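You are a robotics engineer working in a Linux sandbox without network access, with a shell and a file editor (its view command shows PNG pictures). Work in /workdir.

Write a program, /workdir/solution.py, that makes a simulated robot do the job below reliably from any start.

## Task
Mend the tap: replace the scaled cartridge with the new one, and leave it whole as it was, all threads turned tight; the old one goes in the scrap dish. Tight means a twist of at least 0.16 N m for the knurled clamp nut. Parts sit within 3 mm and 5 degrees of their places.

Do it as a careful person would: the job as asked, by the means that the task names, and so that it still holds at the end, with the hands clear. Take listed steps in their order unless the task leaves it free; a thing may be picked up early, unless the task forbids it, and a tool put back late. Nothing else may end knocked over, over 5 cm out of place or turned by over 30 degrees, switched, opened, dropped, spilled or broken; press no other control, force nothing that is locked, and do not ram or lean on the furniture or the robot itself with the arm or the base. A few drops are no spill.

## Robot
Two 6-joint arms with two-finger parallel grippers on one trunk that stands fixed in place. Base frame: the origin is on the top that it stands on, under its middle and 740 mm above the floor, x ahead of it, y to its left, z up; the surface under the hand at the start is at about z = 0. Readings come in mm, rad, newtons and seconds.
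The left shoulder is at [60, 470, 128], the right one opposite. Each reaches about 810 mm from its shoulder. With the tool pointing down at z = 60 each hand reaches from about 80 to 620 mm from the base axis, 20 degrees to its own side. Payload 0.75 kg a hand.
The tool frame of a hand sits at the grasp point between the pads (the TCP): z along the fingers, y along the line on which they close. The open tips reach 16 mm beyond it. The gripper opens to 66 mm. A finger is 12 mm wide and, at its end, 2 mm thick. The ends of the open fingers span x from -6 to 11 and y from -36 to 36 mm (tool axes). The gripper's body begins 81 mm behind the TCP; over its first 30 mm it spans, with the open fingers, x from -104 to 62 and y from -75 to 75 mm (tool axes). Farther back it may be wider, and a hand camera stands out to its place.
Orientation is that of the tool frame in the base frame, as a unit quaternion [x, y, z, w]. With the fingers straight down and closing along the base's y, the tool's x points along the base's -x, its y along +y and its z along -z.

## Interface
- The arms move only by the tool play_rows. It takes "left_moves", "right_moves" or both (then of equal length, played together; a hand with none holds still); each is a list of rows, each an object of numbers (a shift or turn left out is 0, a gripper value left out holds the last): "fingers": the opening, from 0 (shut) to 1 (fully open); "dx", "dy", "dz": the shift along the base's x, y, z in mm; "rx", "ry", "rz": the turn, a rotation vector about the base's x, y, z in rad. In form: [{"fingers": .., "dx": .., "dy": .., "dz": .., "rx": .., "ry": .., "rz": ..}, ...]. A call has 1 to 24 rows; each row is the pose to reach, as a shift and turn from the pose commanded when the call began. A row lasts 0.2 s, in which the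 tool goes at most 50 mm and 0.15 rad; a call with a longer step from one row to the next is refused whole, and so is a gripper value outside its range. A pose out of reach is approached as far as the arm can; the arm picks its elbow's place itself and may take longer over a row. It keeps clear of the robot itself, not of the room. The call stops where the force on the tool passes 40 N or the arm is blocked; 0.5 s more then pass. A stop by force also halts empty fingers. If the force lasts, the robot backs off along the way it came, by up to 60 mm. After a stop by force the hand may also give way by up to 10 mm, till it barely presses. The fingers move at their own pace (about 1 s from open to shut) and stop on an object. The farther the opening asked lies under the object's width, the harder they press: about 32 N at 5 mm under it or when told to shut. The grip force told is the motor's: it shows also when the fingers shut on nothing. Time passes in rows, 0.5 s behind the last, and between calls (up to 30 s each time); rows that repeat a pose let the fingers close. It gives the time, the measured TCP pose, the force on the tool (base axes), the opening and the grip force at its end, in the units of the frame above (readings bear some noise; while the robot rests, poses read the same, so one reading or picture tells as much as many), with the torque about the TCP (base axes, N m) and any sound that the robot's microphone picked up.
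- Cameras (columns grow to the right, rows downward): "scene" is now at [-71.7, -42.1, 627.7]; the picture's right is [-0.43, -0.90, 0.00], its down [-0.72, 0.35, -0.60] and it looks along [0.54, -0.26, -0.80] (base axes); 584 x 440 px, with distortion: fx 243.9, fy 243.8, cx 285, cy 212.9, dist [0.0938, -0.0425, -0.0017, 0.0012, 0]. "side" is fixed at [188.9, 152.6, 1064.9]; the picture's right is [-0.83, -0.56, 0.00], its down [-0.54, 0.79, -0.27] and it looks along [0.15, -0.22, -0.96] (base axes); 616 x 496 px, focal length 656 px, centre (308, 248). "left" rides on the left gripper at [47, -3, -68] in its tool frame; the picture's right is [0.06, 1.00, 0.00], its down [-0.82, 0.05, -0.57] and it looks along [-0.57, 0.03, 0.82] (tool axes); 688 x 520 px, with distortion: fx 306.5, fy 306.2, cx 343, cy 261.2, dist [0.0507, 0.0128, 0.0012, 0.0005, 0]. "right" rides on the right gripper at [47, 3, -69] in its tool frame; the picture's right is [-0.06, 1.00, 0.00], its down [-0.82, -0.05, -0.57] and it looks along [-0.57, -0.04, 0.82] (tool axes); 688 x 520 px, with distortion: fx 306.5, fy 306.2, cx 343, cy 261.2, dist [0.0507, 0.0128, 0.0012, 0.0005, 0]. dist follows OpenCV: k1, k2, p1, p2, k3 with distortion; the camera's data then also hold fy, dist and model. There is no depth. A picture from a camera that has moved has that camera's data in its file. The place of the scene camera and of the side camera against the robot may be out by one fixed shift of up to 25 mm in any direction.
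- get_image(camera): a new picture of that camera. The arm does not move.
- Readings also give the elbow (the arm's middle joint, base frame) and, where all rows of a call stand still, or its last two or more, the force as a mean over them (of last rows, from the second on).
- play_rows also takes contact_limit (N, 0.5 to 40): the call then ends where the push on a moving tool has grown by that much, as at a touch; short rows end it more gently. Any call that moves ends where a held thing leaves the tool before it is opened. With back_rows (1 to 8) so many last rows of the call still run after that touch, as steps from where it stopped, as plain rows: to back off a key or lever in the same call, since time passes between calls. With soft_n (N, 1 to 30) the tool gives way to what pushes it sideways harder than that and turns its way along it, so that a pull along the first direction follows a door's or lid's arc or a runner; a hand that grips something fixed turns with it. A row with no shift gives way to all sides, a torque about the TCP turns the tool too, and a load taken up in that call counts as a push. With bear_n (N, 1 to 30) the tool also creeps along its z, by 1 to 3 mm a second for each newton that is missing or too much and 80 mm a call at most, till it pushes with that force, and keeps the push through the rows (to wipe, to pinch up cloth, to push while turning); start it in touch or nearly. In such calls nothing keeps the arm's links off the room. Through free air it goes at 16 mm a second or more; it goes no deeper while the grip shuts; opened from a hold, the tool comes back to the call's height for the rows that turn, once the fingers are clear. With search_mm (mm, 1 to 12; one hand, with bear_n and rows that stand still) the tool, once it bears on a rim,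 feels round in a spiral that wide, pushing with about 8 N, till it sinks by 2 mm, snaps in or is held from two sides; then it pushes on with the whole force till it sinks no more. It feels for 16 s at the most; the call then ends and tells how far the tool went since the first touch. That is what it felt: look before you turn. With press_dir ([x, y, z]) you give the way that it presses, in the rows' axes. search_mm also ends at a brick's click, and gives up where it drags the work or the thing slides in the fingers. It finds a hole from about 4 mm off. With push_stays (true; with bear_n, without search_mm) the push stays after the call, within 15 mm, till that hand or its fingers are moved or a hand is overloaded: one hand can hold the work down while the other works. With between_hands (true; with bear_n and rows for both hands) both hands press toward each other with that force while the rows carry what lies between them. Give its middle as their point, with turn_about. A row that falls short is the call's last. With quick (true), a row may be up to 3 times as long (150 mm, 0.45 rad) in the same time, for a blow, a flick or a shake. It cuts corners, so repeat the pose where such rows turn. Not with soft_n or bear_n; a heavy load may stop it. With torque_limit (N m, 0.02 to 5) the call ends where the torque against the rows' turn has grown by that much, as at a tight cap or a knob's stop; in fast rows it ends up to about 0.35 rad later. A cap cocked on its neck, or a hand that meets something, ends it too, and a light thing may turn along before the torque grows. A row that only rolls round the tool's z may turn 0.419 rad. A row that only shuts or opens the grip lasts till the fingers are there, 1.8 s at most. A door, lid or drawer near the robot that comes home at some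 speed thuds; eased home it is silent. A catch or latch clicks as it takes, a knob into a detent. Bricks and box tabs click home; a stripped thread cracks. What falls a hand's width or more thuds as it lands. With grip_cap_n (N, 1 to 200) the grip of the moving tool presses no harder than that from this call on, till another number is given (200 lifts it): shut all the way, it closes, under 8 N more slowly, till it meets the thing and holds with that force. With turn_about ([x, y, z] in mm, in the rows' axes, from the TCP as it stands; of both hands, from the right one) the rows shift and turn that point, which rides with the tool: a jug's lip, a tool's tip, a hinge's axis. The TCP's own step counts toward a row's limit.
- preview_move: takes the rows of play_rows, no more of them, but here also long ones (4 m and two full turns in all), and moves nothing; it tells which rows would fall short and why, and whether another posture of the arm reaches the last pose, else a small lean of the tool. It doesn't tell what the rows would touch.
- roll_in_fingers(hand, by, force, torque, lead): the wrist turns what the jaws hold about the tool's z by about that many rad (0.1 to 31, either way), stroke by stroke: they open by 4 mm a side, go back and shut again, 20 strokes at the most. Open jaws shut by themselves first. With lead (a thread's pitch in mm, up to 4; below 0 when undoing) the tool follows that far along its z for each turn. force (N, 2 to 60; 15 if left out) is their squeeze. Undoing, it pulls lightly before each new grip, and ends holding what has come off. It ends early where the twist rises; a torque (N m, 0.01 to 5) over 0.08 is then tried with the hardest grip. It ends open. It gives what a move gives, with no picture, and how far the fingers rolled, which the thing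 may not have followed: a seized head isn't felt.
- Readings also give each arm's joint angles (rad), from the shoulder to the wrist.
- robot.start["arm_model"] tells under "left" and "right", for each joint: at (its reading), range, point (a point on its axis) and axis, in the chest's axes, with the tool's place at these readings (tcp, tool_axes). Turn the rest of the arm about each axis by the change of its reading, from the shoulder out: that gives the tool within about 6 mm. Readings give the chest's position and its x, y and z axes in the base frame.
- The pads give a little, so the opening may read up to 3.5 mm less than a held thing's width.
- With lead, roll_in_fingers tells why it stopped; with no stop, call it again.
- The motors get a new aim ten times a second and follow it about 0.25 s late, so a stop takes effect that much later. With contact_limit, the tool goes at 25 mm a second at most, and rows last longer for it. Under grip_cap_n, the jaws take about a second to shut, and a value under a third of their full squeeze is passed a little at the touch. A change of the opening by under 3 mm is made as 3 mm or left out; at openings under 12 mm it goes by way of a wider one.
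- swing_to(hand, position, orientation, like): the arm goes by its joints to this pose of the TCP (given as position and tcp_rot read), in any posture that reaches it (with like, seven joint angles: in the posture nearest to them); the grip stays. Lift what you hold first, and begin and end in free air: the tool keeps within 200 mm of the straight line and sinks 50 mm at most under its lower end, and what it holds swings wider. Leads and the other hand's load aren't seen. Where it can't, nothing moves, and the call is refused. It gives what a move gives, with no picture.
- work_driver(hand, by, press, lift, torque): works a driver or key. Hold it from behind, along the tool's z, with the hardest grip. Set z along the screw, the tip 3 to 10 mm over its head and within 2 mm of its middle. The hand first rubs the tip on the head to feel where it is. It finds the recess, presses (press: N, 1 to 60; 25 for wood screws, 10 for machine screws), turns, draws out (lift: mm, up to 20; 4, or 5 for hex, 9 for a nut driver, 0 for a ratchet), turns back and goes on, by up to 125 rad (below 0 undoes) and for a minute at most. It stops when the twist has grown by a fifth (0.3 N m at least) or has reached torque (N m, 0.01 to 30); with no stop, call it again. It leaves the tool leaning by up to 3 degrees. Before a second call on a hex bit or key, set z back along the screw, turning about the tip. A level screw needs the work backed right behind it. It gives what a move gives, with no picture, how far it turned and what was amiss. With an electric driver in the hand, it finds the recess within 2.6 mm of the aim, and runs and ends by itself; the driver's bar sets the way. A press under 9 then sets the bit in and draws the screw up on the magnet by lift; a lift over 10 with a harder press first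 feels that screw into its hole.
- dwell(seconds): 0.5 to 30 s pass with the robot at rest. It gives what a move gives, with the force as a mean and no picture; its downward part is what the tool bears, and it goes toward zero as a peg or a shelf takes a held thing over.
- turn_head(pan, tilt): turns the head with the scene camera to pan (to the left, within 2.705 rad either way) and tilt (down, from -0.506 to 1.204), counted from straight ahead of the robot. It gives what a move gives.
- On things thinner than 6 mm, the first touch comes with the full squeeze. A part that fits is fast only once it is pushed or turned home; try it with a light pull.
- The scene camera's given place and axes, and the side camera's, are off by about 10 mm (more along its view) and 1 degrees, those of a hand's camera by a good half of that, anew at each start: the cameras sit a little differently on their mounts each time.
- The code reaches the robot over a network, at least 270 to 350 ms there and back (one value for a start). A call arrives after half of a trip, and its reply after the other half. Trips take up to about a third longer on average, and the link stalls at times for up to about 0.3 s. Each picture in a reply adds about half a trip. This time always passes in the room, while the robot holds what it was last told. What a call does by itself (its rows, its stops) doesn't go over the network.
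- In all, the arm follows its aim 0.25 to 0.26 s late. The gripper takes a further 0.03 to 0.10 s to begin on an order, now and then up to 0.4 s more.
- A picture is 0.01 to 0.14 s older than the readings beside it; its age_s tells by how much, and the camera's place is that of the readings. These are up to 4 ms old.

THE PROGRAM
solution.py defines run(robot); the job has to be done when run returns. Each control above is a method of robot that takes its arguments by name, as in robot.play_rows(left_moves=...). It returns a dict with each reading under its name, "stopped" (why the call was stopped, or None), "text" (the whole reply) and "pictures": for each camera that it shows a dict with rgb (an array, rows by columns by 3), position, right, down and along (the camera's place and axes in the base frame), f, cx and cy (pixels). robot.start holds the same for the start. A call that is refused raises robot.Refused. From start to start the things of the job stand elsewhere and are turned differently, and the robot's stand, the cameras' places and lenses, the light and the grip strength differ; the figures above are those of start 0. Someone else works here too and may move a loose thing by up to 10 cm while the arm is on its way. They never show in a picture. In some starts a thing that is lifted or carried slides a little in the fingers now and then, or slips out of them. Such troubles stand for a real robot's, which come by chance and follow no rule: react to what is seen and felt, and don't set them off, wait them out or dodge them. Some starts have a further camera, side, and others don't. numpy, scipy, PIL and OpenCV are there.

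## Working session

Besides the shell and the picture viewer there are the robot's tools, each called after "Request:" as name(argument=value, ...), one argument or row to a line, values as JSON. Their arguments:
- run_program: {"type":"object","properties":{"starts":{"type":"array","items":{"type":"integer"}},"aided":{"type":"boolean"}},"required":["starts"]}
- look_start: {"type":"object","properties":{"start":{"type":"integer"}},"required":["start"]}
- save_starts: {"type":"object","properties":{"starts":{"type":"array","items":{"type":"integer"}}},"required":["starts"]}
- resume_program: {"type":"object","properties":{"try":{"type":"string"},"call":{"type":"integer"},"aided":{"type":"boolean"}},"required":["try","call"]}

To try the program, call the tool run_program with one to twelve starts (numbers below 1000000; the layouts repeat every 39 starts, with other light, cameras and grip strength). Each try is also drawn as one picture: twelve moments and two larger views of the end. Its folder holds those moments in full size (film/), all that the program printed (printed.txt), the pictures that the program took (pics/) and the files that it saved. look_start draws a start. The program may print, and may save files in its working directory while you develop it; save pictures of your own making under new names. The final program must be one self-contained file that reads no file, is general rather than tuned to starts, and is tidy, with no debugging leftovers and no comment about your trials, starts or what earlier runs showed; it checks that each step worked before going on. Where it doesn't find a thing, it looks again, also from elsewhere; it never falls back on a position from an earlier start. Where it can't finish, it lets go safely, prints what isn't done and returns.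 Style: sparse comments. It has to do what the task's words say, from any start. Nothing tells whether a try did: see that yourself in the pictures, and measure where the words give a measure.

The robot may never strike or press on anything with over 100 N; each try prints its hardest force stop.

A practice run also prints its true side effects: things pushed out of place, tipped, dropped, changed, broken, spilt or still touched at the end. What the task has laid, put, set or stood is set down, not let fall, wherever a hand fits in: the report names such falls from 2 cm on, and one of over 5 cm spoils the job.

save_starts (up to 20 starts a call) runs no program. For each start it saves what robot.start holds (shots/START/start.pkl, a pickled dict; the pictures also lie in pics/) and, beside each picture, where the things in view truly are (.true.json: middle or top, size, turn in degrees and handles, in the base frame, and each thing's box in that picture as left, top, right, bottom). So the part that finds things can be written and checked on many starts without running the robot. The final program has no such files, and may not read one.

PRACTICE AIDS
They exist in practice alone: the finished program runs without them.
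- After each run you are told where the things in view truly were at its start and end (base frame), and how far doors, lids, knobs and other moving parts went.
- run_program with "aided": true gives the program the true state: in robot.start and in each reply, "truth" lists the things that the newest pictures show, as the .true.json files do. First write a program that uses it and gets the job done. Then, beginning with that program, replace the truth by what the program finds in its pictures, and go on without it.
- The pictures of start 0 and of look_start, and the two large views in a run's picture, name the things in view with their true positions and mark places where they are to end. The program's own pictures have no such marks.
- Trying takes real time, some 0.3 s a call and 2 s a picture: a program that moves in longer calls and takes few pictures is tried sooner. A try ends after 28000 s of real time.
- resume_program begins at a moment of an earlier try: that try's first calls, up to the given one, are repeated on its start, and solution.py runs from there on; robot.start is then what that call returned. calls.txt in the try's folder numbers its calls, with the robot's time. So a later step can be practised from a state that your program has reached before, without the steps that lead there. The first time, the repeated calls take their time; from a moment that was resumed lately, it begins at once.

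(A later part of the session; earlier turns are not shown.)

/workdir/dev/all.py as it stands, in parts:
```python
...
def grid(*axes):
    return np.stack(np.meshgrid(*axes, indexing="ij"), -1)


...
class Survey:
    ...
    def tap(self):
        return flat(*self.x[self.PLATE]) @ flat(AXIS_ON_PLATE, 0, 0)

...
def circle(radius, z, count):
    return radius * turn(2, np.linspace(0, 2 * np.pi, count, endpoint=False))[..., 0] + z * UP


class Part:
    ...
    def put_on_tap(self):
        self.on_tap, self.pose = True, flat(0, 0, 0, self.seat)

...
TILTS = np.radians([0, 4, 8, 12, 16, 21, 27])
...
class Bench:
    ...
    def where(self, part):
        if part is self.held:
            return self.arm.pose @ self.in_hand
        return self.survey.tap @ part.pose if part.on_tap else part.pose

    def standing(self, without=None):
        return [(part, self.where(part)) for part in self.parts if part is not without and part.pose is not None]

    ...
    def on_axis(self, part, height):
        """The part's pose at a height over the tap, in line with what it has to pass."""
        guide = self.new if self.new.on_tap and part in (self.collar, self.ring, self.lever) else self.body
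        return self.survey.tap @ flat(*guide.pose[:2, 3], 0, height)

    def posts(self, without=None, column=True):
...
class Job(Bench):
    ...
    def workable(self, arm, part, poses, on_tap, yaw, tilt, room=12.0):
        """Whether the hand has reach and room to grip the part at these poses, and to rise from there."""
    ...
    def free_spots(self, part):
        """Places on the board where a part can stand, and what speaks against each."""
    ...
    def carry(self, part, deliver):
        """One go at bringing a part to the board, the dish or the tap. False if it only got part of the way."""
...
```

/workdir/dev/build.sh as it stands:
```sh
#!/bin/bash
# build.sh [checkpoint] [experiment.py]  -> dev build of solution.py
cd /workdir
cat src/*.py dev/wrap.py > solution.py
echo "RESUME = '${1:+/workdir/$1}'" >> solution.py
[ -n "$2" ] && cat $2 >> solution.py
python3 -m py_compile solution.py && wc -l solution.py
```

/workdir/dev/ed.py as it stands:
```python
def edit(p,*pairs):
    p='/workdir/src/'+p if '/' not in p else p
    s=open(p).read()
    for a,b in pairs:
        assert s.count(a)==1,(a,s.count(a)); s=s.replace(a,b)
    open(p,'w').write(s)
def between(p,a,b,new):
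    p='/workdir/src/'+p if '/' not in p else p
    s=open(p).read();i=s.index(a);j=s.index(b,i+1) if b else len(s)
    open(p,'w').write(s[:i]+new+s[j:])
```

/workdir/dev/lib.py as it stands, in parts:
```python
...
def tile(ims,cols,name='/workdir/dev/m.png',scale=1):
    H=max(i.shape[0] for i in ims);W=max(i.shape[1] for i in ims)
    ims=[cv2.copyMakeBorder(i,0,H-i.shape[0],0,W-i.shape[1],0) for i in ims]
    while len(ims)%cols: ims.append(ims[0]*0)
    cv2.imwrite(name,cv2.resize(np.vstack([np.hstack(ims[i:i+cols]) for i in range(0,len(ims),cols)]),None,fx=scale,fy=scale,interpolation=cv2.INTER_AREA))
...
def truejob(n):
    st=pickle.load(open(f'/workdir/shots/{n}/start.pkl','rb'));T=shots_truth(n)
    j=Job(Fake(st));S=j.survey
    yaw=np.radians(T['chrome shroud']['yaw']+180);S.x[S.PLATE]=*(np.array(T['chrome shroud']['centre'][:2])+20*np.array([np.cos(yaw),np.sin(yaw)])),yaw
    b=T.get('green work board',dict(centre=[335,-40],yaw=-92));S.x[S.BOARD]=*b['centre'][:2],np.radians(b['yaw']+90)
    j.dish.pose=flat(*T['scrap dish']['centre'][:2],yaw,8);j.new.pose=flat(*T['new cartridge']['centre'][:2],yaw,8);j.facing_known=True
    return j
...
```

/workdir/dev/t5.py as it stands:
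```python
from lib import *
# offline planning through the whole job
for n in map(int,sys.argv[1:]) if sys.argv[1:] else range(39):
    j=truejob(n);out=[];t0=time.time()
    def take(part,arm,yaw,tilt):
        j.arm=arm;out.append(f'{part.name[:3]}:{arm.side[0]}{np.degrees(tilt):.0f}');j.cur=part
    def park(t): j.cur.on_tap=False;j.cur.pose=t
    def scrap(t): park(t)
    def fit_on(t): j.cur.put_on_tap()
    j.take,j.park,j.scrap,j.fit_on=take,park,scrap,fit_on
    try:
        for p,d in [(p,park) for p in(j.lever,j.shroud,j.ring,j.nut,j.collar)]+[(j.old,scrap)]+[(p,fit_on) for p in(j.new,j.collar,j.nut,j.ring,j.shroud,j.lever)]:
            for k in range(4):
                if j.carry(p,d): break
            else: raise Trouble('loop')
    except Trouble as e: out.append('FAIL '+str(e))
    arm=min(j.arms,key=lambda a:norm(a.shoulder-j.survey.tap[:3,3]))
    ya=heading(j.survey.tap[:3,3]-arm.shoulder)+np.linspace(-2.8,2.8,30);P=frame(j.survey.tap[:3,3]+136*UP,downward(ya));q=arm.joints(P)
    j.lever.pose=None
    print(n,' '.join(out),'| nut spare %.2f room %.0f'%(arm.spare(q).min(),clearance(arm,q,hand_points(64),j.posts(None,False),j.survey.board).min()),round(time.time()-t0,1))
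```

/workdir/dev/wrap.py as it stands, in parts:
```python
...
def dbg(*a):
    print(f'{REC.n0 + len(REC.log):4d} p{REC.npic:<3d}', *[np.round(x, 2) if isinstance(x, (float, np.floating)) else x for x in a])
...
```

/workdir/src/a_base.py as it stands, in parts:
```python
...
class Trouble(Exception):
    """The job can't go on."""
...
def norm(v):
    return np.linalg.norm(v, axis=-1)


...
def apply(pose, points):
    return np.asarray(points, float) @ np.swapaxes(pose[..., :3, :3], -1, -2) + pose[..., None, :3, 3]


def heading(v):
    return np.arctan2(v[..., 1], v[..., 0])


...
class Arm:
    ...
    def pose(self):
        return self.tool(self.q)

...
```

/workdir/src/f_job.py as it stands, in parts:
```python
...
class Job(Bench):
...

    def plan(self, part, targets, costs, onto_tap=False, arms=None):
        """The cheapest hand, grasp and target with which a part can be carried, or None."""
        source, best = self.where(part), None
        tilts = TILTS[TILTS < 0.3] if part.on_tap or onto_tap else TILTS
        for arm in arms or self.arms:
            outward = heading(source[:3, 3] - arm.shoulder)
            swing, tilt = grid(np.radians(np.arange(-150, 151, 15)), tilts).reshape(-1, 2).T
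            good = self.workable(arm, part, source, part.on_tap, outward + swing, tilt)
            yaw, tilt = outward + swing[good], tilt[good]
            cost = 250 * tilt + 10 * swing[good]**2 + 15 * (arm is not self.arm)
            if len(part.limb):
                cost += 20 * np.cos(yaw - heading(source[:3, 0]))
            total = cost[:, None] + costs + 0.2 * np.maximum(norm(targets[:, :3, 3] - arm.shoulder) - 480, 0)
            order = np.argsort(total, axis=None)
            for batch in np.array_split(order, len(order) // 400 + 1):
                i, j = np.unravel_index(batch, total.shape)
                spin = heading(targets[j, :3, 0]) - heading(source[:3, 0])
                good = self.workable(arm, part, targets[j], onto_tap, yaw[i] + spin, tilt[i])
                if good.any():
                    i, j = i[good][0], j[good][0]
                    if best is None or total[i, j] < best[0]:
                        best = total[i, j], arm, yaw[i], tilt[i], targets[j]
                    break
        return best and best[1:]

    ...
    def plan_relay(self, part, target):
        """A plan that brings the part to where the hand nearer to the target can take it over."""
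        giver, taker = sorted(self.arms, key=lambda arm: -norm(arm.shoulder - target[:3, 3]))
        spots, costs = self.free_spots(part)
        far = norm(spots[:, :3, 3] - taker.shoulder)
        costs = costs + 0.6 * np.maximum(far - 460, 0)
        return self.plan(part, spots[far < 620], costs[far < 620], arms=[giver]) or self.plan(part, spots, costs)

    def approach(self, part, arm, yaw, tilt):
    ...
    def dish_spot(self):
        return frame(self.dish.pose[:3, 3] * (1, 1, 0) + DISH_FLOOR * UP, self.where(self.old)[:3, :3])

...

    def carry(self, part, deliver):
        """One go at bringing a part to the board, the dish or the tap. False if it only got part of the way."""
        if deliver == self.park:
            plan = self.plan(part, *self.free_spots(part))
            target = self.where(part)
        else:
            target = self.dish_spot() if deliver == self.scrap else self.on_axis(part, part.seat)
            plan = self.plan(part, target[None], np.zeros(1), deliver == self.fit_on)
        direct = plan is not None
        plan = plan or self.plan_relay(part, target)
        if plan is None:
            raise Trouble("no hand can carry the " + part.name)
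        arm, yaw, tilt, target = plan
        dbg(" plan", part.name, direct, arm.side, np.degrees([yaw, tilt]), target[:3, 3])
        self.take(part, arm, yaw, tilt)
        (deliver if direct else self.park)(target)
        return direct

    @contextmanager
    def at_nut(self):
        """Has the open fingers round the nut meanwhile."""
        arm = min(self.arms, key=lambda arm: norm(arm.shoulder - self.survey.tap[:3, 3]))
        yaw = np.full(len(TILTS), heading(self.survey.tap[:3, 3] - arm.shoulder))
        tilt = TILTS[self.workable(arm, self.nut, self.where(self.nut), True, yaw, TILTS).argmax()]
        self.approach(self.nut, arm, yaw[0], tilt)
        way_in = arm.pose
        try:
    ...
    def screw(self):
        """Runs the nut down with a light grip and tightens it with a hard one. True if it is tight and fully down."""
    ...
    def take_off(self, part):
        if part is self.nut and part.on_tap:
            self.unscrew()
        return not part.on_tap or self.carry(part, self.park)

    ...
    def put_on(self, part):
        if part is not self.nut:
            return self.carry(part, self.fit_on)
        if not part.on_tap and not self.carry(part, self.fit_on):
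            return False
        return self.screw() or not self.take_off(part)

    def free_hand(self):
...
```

```bash
cd /workdir/dev && cat > t8.py <<'E'
from lib import *
n=int(sys.argv[1]);j=truejob(n)
print('tap',j.survey.tap[:3,3],np.degrees(heading(j.survey.tap[:3,0])),'new',j.new.pose[:3,3],'dish',j.dish.pose[:3,3],[norm((a.shoulder-j.survey.tap[:3,3])[:2]) for a in j.arms])
def take(part,arm,yaw,tilt):
    j.arm=arm;print(part.name,arm.side,np.degrees([yaw,tilt]));j.cur=part
def park(t): j.cur.on_tap=False;j.cur.pose=t;print('   ->',t[:3,3])
def scrap(t): park(t)
def fit_on(t): j.cur.put_on_tap()
j.take,j.park,j.scrap,j.fit_on=take,park,scrap,fit_on
for p,d in [(p,park) for p in(j.lever,j.shroud,j.ring,j.nut,j.collar)]+[(j.old,scrap)]+[(p,fit_on) for p in(j.new,)]:
    for k in range(4):
        if j.carry(p,d): break
for arm in j.arms:
    yaw,tilt=grid(np.radians(np.arange(-180,180,15)),TILTS).reshape(-1,2).T
    g=j.workable(arm,j.new,j.on_axis(j.new,98),True,yaw,tilt)
    print(arm.side,np.degrees(np.c_[yaw,tilt][g]).astype(int).tolist())
E
python3 t8.py 0; python3 t5.py
```

```text
tap [324. -67.   0.] 84.0 new [447.  86.   8.] dish [ 285. -200.    8.] [np.float64(598.5207181042274), np.float64(481.5506723077022)]
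lever right [56.77  0.  ]
   -> [ 465. -205.    8.]
shroud right [71.77  4.  ]
   -> [450. -55.   8.]
limiter ring right [11.77  0.  ]
   -> [ 405. -175.    8.]
clamp nut right [71.77  0.  ]
   -> [240.  65.   8.]
thrust collar right [41.77 16.  ]
   -> [285. 110.   8.]
old cartridge right [56.77  0.  ]
   -> [ 285. -200.   12.]
new cartridge left [-29.8   0. ]
   -> [375. 125.   8.]
new cartridge left [-62.63   0.  ]
   -> [375. 125.   8.]
new cartridge left [-62.63   0.  ]
   -> [375. 125.   8.]
new cartridge left [-62.63   0.  ]
   -> [375. 125.   8.]
left [[-105, 27], [-90, 21], [-90, 27], [-75, 21], [-75, 27], [-59, 21], [-59, 27], [-45, 21], [-45, 27], [-29, 21], [-29, 27], [-14, 27]]
right [[-180, 0], [-180, 4], [-180, 8], [-180, 12], [-180, 16], [-180, 21], [-180, 27], [-165, 0], [-165, 4], [-165, 8], [-165, 12], [-165, 16], [-150, 0], [-150, 4], [-150, 8], [-150, 12], [-150, 16], [-135, 0], [-135, 4], [-135, 8], [-135, 12], [-105, 0], [-105, 4], [-105, 8], [-105, 12], [-90, 0], [-90, 4], [-90, 8], [-90, 12], [-90, 16], [-75, 0], [-75, 4], [-75, 8], [-75, 12], [-75, 16], [-75, 21], [-59, 0], [-59, 4], [-59, 8], [-59, 12], [-59, 16], [-59, 21], [-59, 27], [-45, 0], [-45, 4], [-45, 8], [-45, 12], [-45, 16], [-45, 21], [-45, 27], [-29, 0], [-29, 4], [-29, 8], [-29, 12], [-29, 16], [-29, 21], [-29, 27], [-14, 0], [-14, 4], [-14, 8], [-14, 12], [-14, 16], [-14, 21], [-14, 27], [0, 0], [0, 4], [0, 8], [0, 12], [0, 16], [0, 21], [0, 27], [14, 0], [14, 4], [14, 8], [14, 12], [14, 16], [14, 21], [14, 27], [29, 0], [29, 4], [29, 8], [29, 12], [29, 16], [29, 21], [29, 27], [45, 0], [45, 4], [45, 8], [45, 12], [45, 16], [45, 21], [45, 27], [59, 0], [59, 4], [59, 8], [59, 12], [59, 16], [59, 21], [59, 27], [75, 0], [75, 4], [75, 8], [75, 12], [75, 16], [75, 21], [75, 27], [90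, 0], [90, 4], [90, 8], [90, 12], [90, 16], [90, 21], [90, 27], [105, 0], [105, 4], [105, 8], [105, 12], [105, 16], [105, 21], [105, 27], [119, 0], [119, 4], [119, 8], [119, 12], [119, 16], [119, 21], [119, 27], [135, 0], [135, 4], [135, 8], [135, 12], [135, 16], [135, 21], [135, 27], [150, 0], [150, 4], [150, 8], [150, 12], [150, 16], [150, 21], [150, 27], [165, 0], [165, 4], [165, 8], [165, 12], [165, 16], [165, 21], [165, 27]]
0 lev:r0 shr:r4 lim:r0 cla:r0 thr:r16 old:r0 new:l0 new:l0 new:l0 new:l0 FAIL loop | nut spare 0.25 room 24 0.5
1 lev:l0 shr:l0 lim:l0 cla:l0 thr:l0 old:l0 old:r0 new:r0 new:l8 thr:l0 cla:l0 lim:l0 shr:l0 lev:l0 | nut spare 0.25 room 24 0.4
2 lev:l0 shr:l0 lim:l0 cla:l0 thr:l0 old:r12 new:r12 thr:l0 cla:l0 lim:l0 shr:l0 lev:l0 | nut spare 0.25 room 24 0.4
3 lev:l4 shr:l8 lim:l0 cla:l4 thr:l0 old:l0 old:r0 new:l16 thr:l0 cla:l4 lim:l0 shr:l8 lev:l4 | nut spare 0.25 room 24 0.4
4 lev:l0 shr:l0 lim:r0 cla:r0 thr:r0 old:r0 new:r0 thr:r0 cla:r0 lim:r0 shr:l0 lev:l0 | nut spare 0.25 room 24 0.4
5 lev:l8 shr:l8 lim:l8 cla:l8 thr:l8 old:r12 new:r12 thr:l8 cla:l8 lim:l8 shr:l8 lev:l8 | nut spare 0.25 room 24 0.3
6 lev:r0 shr:r0 lim:r0 cla:r0 thr:r0 old:r0 new:r0 thr:r0 cla:r0 lim:r0 shr:r0 lev:r0 | nut spare 0.25 room 24 0.3
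7 lev:l0 shr:l4 lim:l0 cla:l0 thr:l0 old:r12 new:r12 thr:l0 cla:l0 lim:l0 shr:l4 lev:l0 | nut spare 0.25 room 24 0.4
8 lev:l0 shr:l0 lim:l0 cla:l0 thr:l0 old:l0 old:r0 new:r4 new:l0 thr:l0 cla:l0 lim:l0 shr:l0 lev:l0 | nut spare 0.25 room 24 0.4
9 lev:l0 shr:l0 lim:l0 cla:l0 thr:l0 old:l0 old:r0 new:l0 thr:l0 cla:l0 lim:l0 shr:l0 lev:l0 | nut spare 0.25 room 24 0.3
10 lev:l0 shr:l0 lim:l0 cla:l0 thr:l0 old:l0 old:r0 new:r0 new:l0 thr:l0 cla:l0 lim:l0 shr:l0 lev:l0 | nut spare 0.25 room 24 0.4
11 lev:l0 shr:l0 lim:l0 cla:l0 thr:l0 old:l0 old:r0 new:r4 new:l0 thr:l0 cla:l0 lim:l0 shr:l0 lev:l0 | nut spare 0.25 room 24 0.4
12 lev:l0 shr:l0 lim:l0 cla:l0 thr:l0 old:r16 new:r16 thr:l0 cla:l0 lim:l0 shr:l0 lev:l0 | nut spare 0.25 room 24 0.3
13 lev:l0 shr:l0 lim:l0 cla:l0 thr:l0 old:r12 new:r12 thr:l0 cla:l0 lim:l0 shr:l0 lev:l0 | nut spare 0.25 room 24 0.4
14 lev:l0 shr:l0 lim:l0 cla:l0 thr:l0 old:l0 old:r0 new:r0 new:l4 thr:l0 cla:l0 lim:l0 shr:l0 lev:l0 | nut spare 0.25 room 24 0.4
15 lev:l0 shr:l0 lim:l0 cla:l0 thr:l0 old:r4 new:r4 thr:l0 cla:l0 lim:l0 shr:l0 lev:l0 | nut spare 0.25 room 24 0.4
16 lev:r0 shr:r0 lim:r0 cla:r0 thr:r0 old:r0 new:r0 thr:r0 cla:r0 lim:r0 shr:r0 lev:r0 | nut spare 0.25 room 24 0.2
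17 lev:l0 shr:l0 lim:l0 cla:l0 thr:l0 old:l4 old:r0 new:r8 new:l4 thr:l0 cla:l0 lim:l0 shr:l0 lev:l0 | nut spare 0.25 room 24 0.4
18 lev:r0 shr:r0 lim:l12 cla:l16 thr:l12 old:r0 new:r0 thr:l12 cla:l16 lim:r12 shr:r0 lev:r0 | nut spare 0.25 room 24 0.4
19 lev:r0 shr:r0 lim:r0 cla:r0 thr:r0 old:r0 new:r0 thr:r0 cla:r0 lim:r0 shr:r0 lev:r0 | nut spare 0.25 room 24 0.2
20 lev:l4 shr:r0 lim:l4 cla:l4 thr:l4 old:r0 new:r0 thr:l4 cla:l4 lim:l0 shr:r0 lev:l4 | nut spare 0.25 room 24 0.4
21 lev:l0 shr:l0 lim:l0 cla:l0 thr:l0 old:l0 old:r0 new:r16 thr:l0 cla:l0 lim:l0 shr:l0 lev:l0 | nut spare 0.25 room 24 0.3
22 lev:l4 shr:l8 lim:l4 cla:l4 thr:r8 old:r8 new:r8 thr:r8 cla:l4 lim:l0 shr:l8 lev:l4 | nut spare 0.25 room 24 0.4
23 lev:r0 shr:r0 lim:r0 cla:r0 thr:r0 old:r0 new:r0 thr:r0 cla:r0 lim:r0 shr:r0 lev:r0 | nut spare 0.25 room 24 0.3
24 lev:r0 shr:r0 lim:r0 cla:r0 thr:r4 old:r0 new:r0 thr:r4 cla:r0 lim:r0 shr:r0 lev:r0 | nut spare 0.25 room 24 0.2
25 lev:l8 shr:l12 lim:l8 cla:l8 thr:r4 old:r4 new:r4 thr:r4 cla:l8 lim:l8 shr:l12 lev:l8 | nut spare 0.25 room 24 0.4
26 lev:l0 shr:l0 lim:l0 cla:l0 thr:l0 old:l0 old:r0 new:r0 new:l4 thr:l0 cla:l0 lim:l0 shr:l0 lev:l0 | nut spare 0.25 room 24 0.4
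27 lev:l0 shr:l0 lim:l0 cla:l0 thr:l0 old:l0 old:r0 new:r0 new:l0 thr:l0 cla:l0 lim:l0 shr:l0 lev:l0 | nut spare 0.25 room 24 0.4
28 lev:l12 shr:l12 lim:l8 cla:l12 thr:l8 old:l8 old:r0 new:r0 new:l8 thr:l8 cla:l12 lim:l8 shr:l12 lev:l12 | nut spare 0.25 room 24 0.4
29 lev:l0 shr:l0 lim:l0 cla:l0 thr:l0 old:l8 old:r0 new:r0 new:l0 thr:l0 cla:l0 lim:l0 shr:l0 lev:l0 | nut spare 0.25 room 24 0.4
30 lev:l0 shr:l0 lim:l0 cla:l0 thr:l0 old:r8 new:r8 thr:l0 cla:l0 lim:l0 shr:l0 lev:l0 | nut spare 0.25 room 24 0.4
31 lev:l0 shr:l0 lim:l0 cla:l0 thr:l0 old:r16 new:r16 thr:l0 cla:l0 lim:l0 shr:l0 lev:l0 | nut spare 0.25 room 24 0.4
32 lev:l0 shr:l0 lim:l0 cla:l0 thr:l0 old:l4 old:r0 new:l12 thr:l0 cla:l0 lim:l0 shr:l0 lev:l0 | nut spare 0.25 room 24 0.4
33 lev:r0 shr:r0 lim:r0 cla:r0 thr:l16 old:r0 new:r0 thr:l16 cla:r0 lim:r0 shr:r0 lev:r0 | nut spare 0.25 room 24 0.3
34 lev:r0 shr:r0 lim:l12 cla:l16 thr:l12 old:r0 new:r0 thr:l12 cla:l16 lim:l12 shr:r0 lev:r0 | nut spare 0.25 room 24 0.3
35 lev:l0 shr:l0 lim:l0 cla:l0 thr:l0 old:l0 old:r0 new:r12 new:l0 thr:l0 cla:l0 lim:l0 shr:l0 lev:l0 | nut spare 0.25 room 24 0.4
36 lev:l0 shr:l0 lim:l0 cla:l0 thr:l0 old:l0 old:r0 new:l16 thr:l0 cla:l0 lim:l0 shr:l0 lev:l0 | nut spare 0.25 room 24 0.3
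37 lev:l0 shr:l0 lim:l0 cla:l0 thr:l0 old:l0 old:r0 new:r0 new:l0 thr:l0 cla:l0 lim:l0 shr:l0 lev:l0 | nut spare 0.25 room 24 0.4
38 lev:l0 shr:l0 lim:l0 cla:l0 thr:l0 old:l4 old:r0 new:r8 new:l4 thr:l0 cla:l0 lim:l0 shr:l0 lev:l0 | nut spare 0.25 room 24 0.4
```

```bash
cd /workdir/dev && cat > t9.py <<'E'
from lib import *
def drawmap(j,name=None,extra=()):
    im=np.full((520,900,3),255,np.uint8)
    px=lambda p:(int(450-p[1]),int(560-p[0]))
    c=apply(j.survey.board,[(a*165,b*340,0) for a,b in((1,1),(1,-1),(-1,-1),(-1,1))])
    cv2.polylines(im,[np.array([px(p) for p in c])],True,(0,150,0),2)
    for x,y,r,t in j.posts(): cv2.circle(im,px((x,y)),int(r),(120,120,120),1)
    for p,pose in j.standing(): cv2.putText(im,p.name[:5],px(pose[:3,3]),0,.5,(0,0,255),1)
    for p in extra: cv2.circle(im,px(p),2,(255,0,0),-1)
    return im
ims=[]
for n in map(int,sys.argv[1:]):
    j=truejob(n)
    def take(part,arm,yaw,tilt): j.arm=arm;j.cur=part
    def park(t): j.cur.on_tap=False;j.cur.pose=t
    def scrap(t): park(t)
    j.take,j.park,j.scrap=take,park,scrap
    for p in(j.lever,j.shroud,j.ring,j.nut,j.collar): j.carry(p,park)
    im=drawmap(j,extra=j.free_spots(j.old)[0][:,:3,3]);cv2.putText(im,str(n),(5,25),0,1,(0,0,0),2);ims.append(im)
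tile(ims,2,scale=.8)
E
python3 t9.py 0 18 33 34
```

```text
(no output)
```

View /workdir/dev/m.png

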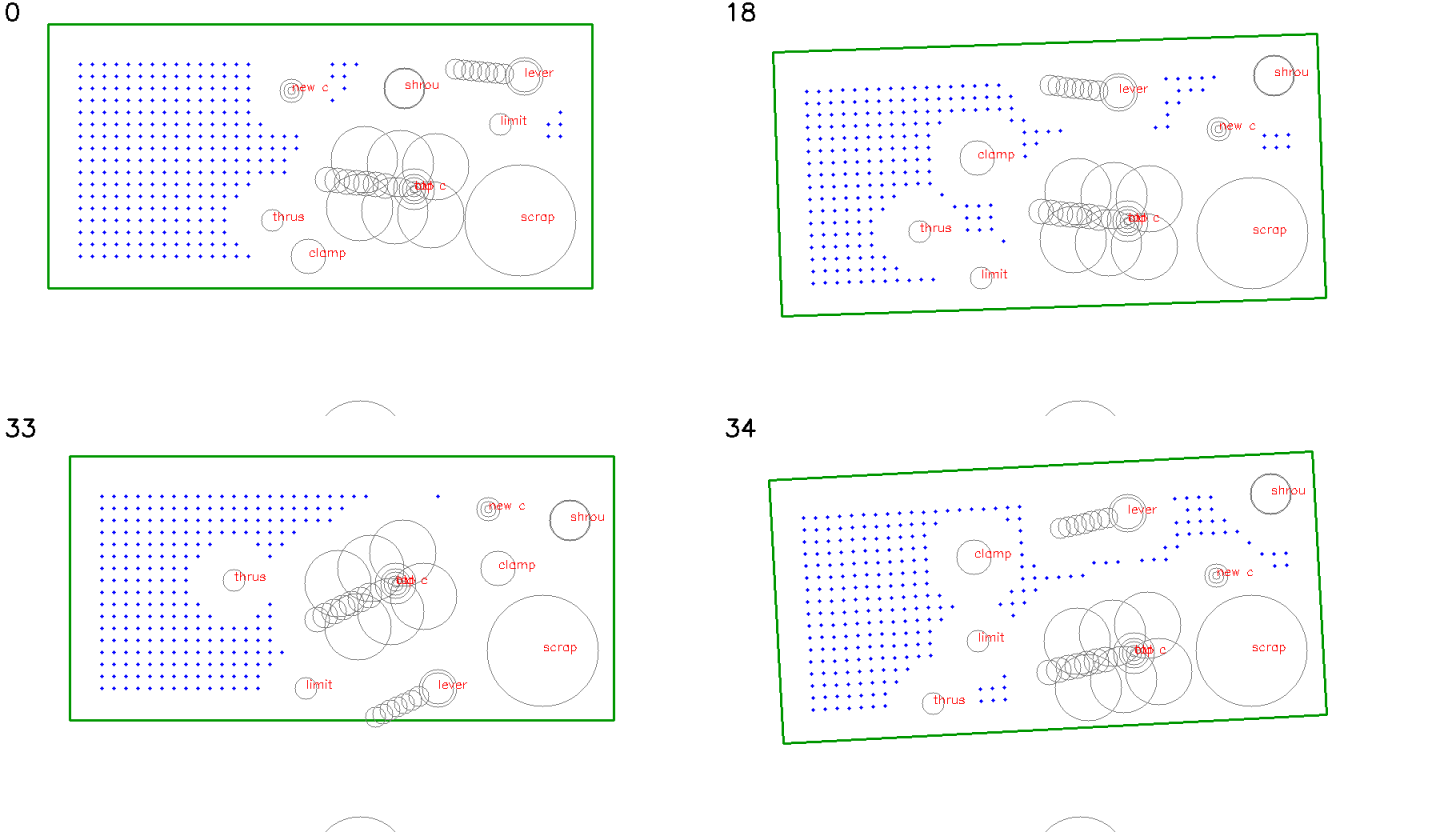

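```bash
cd /workdir/dev && python3 - <<'E'
from ed import *
edit('f_job.py',
('''    def plan(self, part, targets, costs, onto_tap=False, arms=None):
        """The cheapest hand, grasp and target with which a part can be carried, or None."""
        source, best = self.where(part), None
        tilts = TILTS[TILTS < 0.3] if part.on_tap or onto_tap else TILTS
''','''    def plan(self, part, targets, costs, onto_tap=False, arms=None, steep=False):
        """The cheapest hand, grasp and target with which a part can be carried, or None."""
        source, best = self.where(part), None
        tilts = TILTS[TILTS < 0.3] if (part.on_tap or onto_tap) and not steep else TILTS
'''),
('''        costs = costs + 0.6 * np.maximum(far - 460, 0)
        return self.plan(part, spots[far < 620], costs[far < 620], arms=[giver]) or self.plan(part, spots, costs)
''','''        nearer = far < min(620, norm(self.where(part)[:3, 3] - taker.shoulder) - 30 + 1e3 * part.on_tap)
        return self.plan(part, spots[nearer], (costs + 0.6 * np.maximum(far - 460, 0))[nearer], arms=[giver])
'''),
('''        if not part.on_tap and not self.carry(part, self.fit_on):
            return False
        return self.screw() or not self.take_off(part)
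''','''        if part.on_tap or self.carry(part, self.fit_on):
            if self.screw():
                return True
            self.take_off(part)
        return False
'''))
between('f_job.py','    def carry(self','    @contextmanager','''    def options(self, part, deliver):
        """Plans for a part, best first, each with what is to be done at its end."""
        if deliver == self.park:
            for steep in (False, True):
                yield self.plan(part, *self.free_spots(part), steep=steep), deliver
            return
        target = self.dish_spot() if deliver == self.scrap else self.on_axis(part, part.seat)
        direct = partial(self.plan, part, target[None], np.zeros(1), deliver == self.fit_on)
        yield direct(), deliver
        yield self.plan_relay(part, target), self.park
        yield direct(steep=True), deliver
        yield self.plan(part, *self.free_spots(part), steep=True), self.park

    def carry(self, part, deliver):
        """One go at bringing a part to the board, the dish or the tap. False if it only got part of the way."""
        for plan, finish in self.options(part, deliver):
            if plan:
                arm, yaw, tilt, target = plan
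                dbg(" plan", part.name, finish.__name__, arm.side, np.degrees([yaw, tilt]), target[:3, 3])
                self.take(part, arm, yaw, tilt)
                finish(target)
                return finish == deliver
        raise Trouble("no hand can carry the " + part.name)

''')
E
python3 t5.py | cut -c1-150 | head -12; cd ..; dev/build.sh
```

```text
0 lev:r0 shr:r4 lim:r0 cla:r0 thr:r16 old:r0 new:l21 thr:l21 cla:r0 lim:r0 shr:r4 lev:r0 | nut spare 0.25 room 24 0.4
1 lev:l0 shr:l0 lim:l0 cla:l0 thr:l0 old:l0 old:r0 new:r0 new:l8 thr:l0 cla:l0 lim:l0 shr:l0 lev:l0 | nut spare 0.25 room 24 0.4
2 lev:l0 shr:l0 lim:l0 cla:l0 thr:l0 old:r12 new:r12 thr:l0 cla:l0 lim:l0 shr:l0 lev:l0 | nut spare 0.25 room 24 0.3
3 lev:l4 shr:l8 lim:l0 cla:l4 thr:l0 old:l0 old:r0 new:l16 thr:l0 cla:l4 lim:l0 shr:l8 lev:l4 | nut spare 0.25 room 24 0.3
4 lev:l0 shr:l0 lim:r0 cla:r0 thr:r0 old:r0 new:r0 thr:r0 cla:r0 lim:r0 shr:l0 lev:l0 | nut spare 0.25 room 24 0.4
5 lev:l8 shr:l8 lim:l8 cla:l8 thr:l8 old:r12 new:r12 thr:l8 cla:l8 lim:l8 shr:l8 lev:l8 | nut spare 0.25 room 24 0.3
6 lev:r0 shr:r0 lim:r0 cla:r0 thr:r0 old:r0 new:r0 thr:r0 cla:r0 lim:r0 shr:r0 lev:r0 | nut spare 0.25 room 24 0.2
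7 lev:l0 shr:l4 lim:l0 cla:l0 thr:l0 old:r12 new:r12 thr:l0 cla:l0 lim:l0 shr:l4 lev:l0 | nut spare 0.25 room 24 0.4
8 lev:l0 shr:l0 lim:l0 cla:l0 thr:l0 old:l0 old:r0 new:r4 new:l0 thr:l0 cla:l0 lim:l0 shr:l0 lev:l0 | nut spare 0.25 room 24 0.4
9 lev:l0 shr:l0 lim:l0 cla:l0 thr:l0 old:l0 old:r0 new:l0 thr:l0 cla:l0 lim:l0 shr:l0 lev:l0 | nut spare 0.25 room 24 0.3
10 lev:l0 shr:l0 lim:l0 cla:l0 thr:l0 old:l0 old:r0 new:r0 new:l0 thr:l0 cla:l0 lim:l0 shr:l0 lev:l0 | nut spare 0.25 room 24 0.4
11 lev:l0 shr:l0 lim:l0 cla:l0 thr:l0 old:l0 old:r0 new:r4 new:l0 thr:l0 cla:l0 lim:l0 shr:l0 lev:l0 | nut spare 0.25 room 24 0.4
1570 solution.py
```

Request:
run_program(
  starts=[2,6],
  aided=true,
)

```text
start 2: the program ran to its end; ended at 1134 s after 668 calls; force stops 0; side effects: none; picture: runs/020_start2/film.png
truly, at the start (base frame, mm): mixer tap body middle [338.0, 60.0, 62.0], turned -124.0 degrees; new cartridge middle [463.0, -222.0, 45.0], turned 77.0 degrees; chrome shroud middle [319.0, 33.0, 129.0], turned -124.0 degrees; tap lever middle [340.0, 62.0, 179.0], turned -124.0 degrees; scrap dish top [275.0, -286.0, 12.0], turned -91.0 degrees; green work board middle [358.0, -37.0, 4.0], turned -91.0 degrees; scrap dish middle [275.0, -286.0, 19.0], turned -91.0 degrees; leaflet middle [635.0, -50.0, 133.0], turned -90.0 degrees; blue pyjama top middle [360.0, 442.0, 36.0], its own corners (two of the hem, then the upper outer ends) [[355.0, 521.0, 5.0], [364.0, 449.0, 5.0], [261.0, 392.0, 5.0], [436.0, 496.0, 5.0]], the middle of its top edge [338.0, 358.0, 9.0], 20% lying open
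truly, at the end (base frame, mm): mixer tap body middle [336.0, 61.0, 62.0], turned -126.0 degrees; new cartridge middle [317.0, 34.0, 135.0], turned 75.0 degrees; chrome shroud middle [317.0, 34.0, 129.0], turned -126.0 degrees; tap lever middle [338.0, 64.0, 180.0], turned -125.0 degrees; scaled cartridge middle [273.0, -274.0, 49.0], turned -127.0 degrees; scrap dish top [275.0, -285.0, 12.0], turned -91.0 degrees; blue pyjama top middle [360.0, 442.0, 36.0], its own corners (two of the hem, then the upper outer ends) [[355.0, 521.0, 5.0], [364.0, 449.0, 5.0], [261.0, 392.0, 5.0], [436.0, 496.0, 5.0]], the middle of its top edge [338.0, 358.0, 9.0], 20% lying open; washing tub middle [350.0, 445.0, 42.0], turned 180.0 degrees; peg tray middle [340.0, -560.0, 15.0], turned -90.0 degrees; peg middle [225.0, -550.0, 8.0], turned -100.0 degrees; scrap dish middle [275.0, -285.0, 19.0], turned -91.0 degrees
r outline 0.68 colour 1.0 [ 0.01 -0.16 -0.06] tilt [0.21 0.42] spin 0.13 at [319.69  39.08 180.77]
 645 p110    in hand [ 3.3   0.11 22.12] [ 0.09 -0.24] width 46.4
 645 p110       T lever [322.4  34.5] z [180.0, 219.0] yaw -125.0 tilt 1
 645 p110       settle 0 [-4.41  0.56  1.16] [-0.11 -0.23 -0.02]
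 646 p110       settle 1 [-0.7   1.31  1.16] [-0.51 -0.46 -0.01]
 646 p110       settle 0 [-0.7   1.31 -4.84] [-0.51 -0.46 -0.01]
 647 p110       settle 1 [-1.01 -0.06  1.81] [-1.02 -0.31 -0.13]
 648 p110       settle 2 [-0.5  -0.87  0.89] [-1.02 -0.31  0.1 ]
 649 p110       settle 3 [ 0.93 -0.19  0.92] [-0.85 -0.67  0.06]
 650 p110       settle 4 [ 0.41 -0.33  0.89] [-0.88 -0.55  0.03]
 651 p110       drive 0.0 went 4.84 [315.03  36.47 192.33] F [ 12.9 -19.3   5.4] 46.4
 652 p110       drive 0.48 went 3.45 [314.94  36.01 188.88] F [ 12.4 -18.7   4.2] 46.4
 653 p110       drive 0.64 went 3.81 [315.08  35.71 185.06] F [ 13.4 -21.9   4.8] 46.4
 654 p110       drive 2.78 went 1.54 [315.27  35.44 183.52] F [ 11.8 -18.4   6.4] 46.4
 655 p110       drive 5.82 went 0.01 [315.15  35.61 183.51] F [ 10.9 -17.6   7.7] 46.4
 656 p110       drive 8.76 went 0.1 [315.28  35.45 183.41] F [  9.  -15.   10.2] 46.4
 657 p110       drive 11.57 went 0.26 [315.14  35.46 183.15] F [  9.4 -16.   11.8] 46.4
 658 p110       drive 14.57 went 0.05 [315.11  35.62 183.11] F [  9.3 -15.6  13.3] 46.4
 659 p110       drive 17.59 went 0.03 [315.01  35.84 183.07] F [-0.1 -1.7  7. ] 46.4
 660 p110       drive 20.72 went -0.09 [315.22  35.68 183.16] F [  7.7 -12.8  18. ] 46.4
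 661 p110       drive 23.69 went 0.05 [315.21  35.7  183.11] F [ 4.3 -6.5 17.2] 46.4
 662 p110       drive 26.63 went 0.14 [315.13  35.6  182.97] F [  8.2 -11.   21.6] 46.4
 663 p110       drive 29.55 went 0.13 [315.11  35.83 182.85] F [ 2.6 -3.1 19.6] 46.4
 667 p111    look 22 22 [315.54  39.08] 54.43 [ 0.21 -0.11 -0.15  0.49 -0.19  0.14]
 667 p111    measure lever outline 0.63 colour 1.0 [ 0.05 -0.36  0.29] tilt [0. 0.] spin 0.38 at [314.95  38.95 161.04]
 667 p111       T lever [317.4  34.5] z [161.0, 199.0] yaw -125.0 tilt 0
 667 p111       T tap [316.9  34.7] z [8.0, 116.0] yaw -126.0 tilt 0
 667 p111       T new cartridge [317.  34.] z [98.0, 173.0] yaw 75.0 tilt 1
 667 p111    measure lever outline 0.6 colour 1.0 [-0.14 -0.44  0.  ] tilt [0. 0.] spin 0.12 at [314.81  38.51 160.  ]
 667 p111    stem 0.0 [ 0.4   0.76 98.  ]
 667 p111 == 13 take the hands away t 1128 real 1988
real 1993 cpu 49 calls 668 pics 111 t 1134

start 6: the program ran to its end; ended at 921 s after 523 calls; force stops 0; side effects: none; picture: runs/020_start6/film.png
truly, at the start (base frame, mm): mixer tap body middle [393.0, -41.0, 62.0], turned -128.0 degrees; new cartridge middle [464.0, -207.0, 45.0], turned -55.0 degrees; chrome shroud middle [373.0, -66.0, 129.0], turned -128.0 degrees; tap lever middle [395.0, -38.0, 179.0], turned -128.0 degrees; scrap dish top [271.0, -288.0, 12.0], turned -90.0 degrees; green work board middle [353.0, -39.0, 4.0], turned -90.0 degrees; scrap dish middle [271.0, -288.0, 19.0], turned -90.0 degrees; leaflet middle [635.0, 0.0, 133.0], turned -90.0 degrees; peg middle [225.0, -500.0, 8.0], turned -100.0 degrees
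truly, at the end (base frame, mm): mixer tap body middle [392.0, -41.0, 62.0], turned -128.0 degrees; new cartridge middle [372.0, -67.0, 135.0], turned -55.0 degrees; chrome shroud middle [372.0, -67.0, 129.0], turned -128.0 degrees; tap lever middle [394.0, -39.0, 180.0], turned -129.0 degrees; scaled cartridge middle [263.0, -291.0, 49.0], turned -128.0 degrees; scrap dish top [271.0, -288.0, 12.0], turned -90.0 degrees; blue pyjama top middle [360.0, 492.0, 36.0], its own corners (two of the hem, then the upper outer ends) [[355.0, 571.0, 5.0], [364.0, 499.0, 5.0], [261.0, 442.0, 5.0], [436.0, 546.0, 5.0]], the middle of its top edge [338.0, 408.0, 9.0], 20% lying open; washing tub middle [350.0, 495.0, 42.0], turned 180.0 degrees; peg tray middle [340.0, -510.0, 15.0], turned -90.0 degrees; peg middle [225.0, -500.0, 8.0], turned -100.0 degrees; scrap dish middle [271.0, -288.0, 19.0], turned -90.0 degrees
0.04 [379.13 -60.46 180.4 ] F [10.  13.6 10.3] 45.2
 496 p97        drive 12.63 went 0.0 [379.14 -60.54 180.4 ] F [ 7.9 10.1  9.4] 45.2
 497 p97        drive 15.62 went -0.11 [379.06 -60.72 180.51] F [-1.4 -1.3  4.8] 45.2
 501 p98     look 52 52 [379.32 -62.92] 52.74 [-0.21  0.1   0.01  0.17 -0.08  0.2 ]
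 501 p98     measure lever outline 0.64 colour 1.0 [-0.31  0.58  0.5 ] tilt [0. 0.] spin -0.85 at [378.76 -62.56 161.47]
 501 p98        T lever [371.8 -67.4] z [161.0, 199.0] yaw -128.0 tilt 0
 501 p98        T tap [372.  -66.6] z [8.0, 116.0] yaw -128.0 tilt 0
 501 p98        T new cartridge [372. -67.] z [98.0, 172.0] yaw -55.0 tilt 0
 502 p98        settle 0 [-0.89 -1.27 -5.89] [-0.08 -0.14 -0.03]
 503 p98        settle 1 [-0.77  0.54  1.08] [ 0.46 -0.4   0.07]
 504 p98        settle 2 [-0.39  0.92  0.7 ] [ 0.44 -0.39  0.07]
 505 p98        settle 3 [0.04 0.37 1.16] [ 0.43 -0.41 -0.  ]
 506 p98        drive 0.98 went 2.82 [379.55 -59.09 203.84] F [14.3 18.2  7.7] 14.6
 507 p98        drive 2.7 went 1.92 [379.1  -59.81 201.92] F [14.6 16.6  8.2] 14.6
 508 p98        drive 5.6 went 0.0 [379.16 -59.51 201.92] F [12.2 14.7  9.5] 14.6
 509 p98        drive 8.5 went -0.02 [378.97 -59.62 201.95] F [4.1 4.8 6.1] 14.6
 510 p98        drive 11.4 went -0.01 [378.94 -59.82 201.96] F [4.6 7.  8.5] 14.6
 511 p98        drive 14.35 went -0.07 [378.3  -60.12 202.03] F [5.2 6.9 9.7] 14.8
 512 p98        drive 17.22 went 0.09 [378.36 -60.16 201.93] F [ 8.9 10.1 15.8] 14.8
 513 p98        drive 20.15 went -0.04 [378.35 -60.06 201.97] F [ 1.   2.  11.6] 14.8
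 514 p98        drive 22.94 went 0.14 [378.34 -60.17 201.83] F [ 2.2  2.5 15.3] 14.8
 515 p98        drive 25.77 went 0.15 [378.31 -60.26 201.69] F [ 7.8  9.6 22.3] 14.8
 516 p98        drive 28.56 went 0.06 [378.16 -60.48 201.62] F [-0.3  0.5 18. ] 14.8
 522 p99     look 51 51 [379.33 -63.12] 52.78 [-0.07 -0.14 -0.15  0.39 -0.11  0.29]
 522 p99     measure lever outline 0.61 colour 1.0 [-0.12 -0.13  1.21] tilt [0. 0.] spin -0.03 at [378.65 -62.88 161.21]
 522 p99        T lever [371.3 -67. ] z [161.0, 199.0] yaw -129.0 tilt 0
 522 p99        T tap [372.  -66.6] z [8.0, 116.0] yaw -128.0 tilt 0
 522 p99        T new cartridge [372. -67.] z [98.0, 172.0] yaw -55.0 tilt 0
 522 p99     measure lever outline 0.57 colour 1.0 [0.   0.24 0.  ] tilt [0. 0.] spin -1.1 at [378.65 -62.64 160.  ]
 522 p99     stem 0.0 [-0.75  0.15 98.  ]
 522 p99  == 13 take the hands away t 915 real 1482
real 1487 cpu 45 calls 523 pics 99 t 921
```

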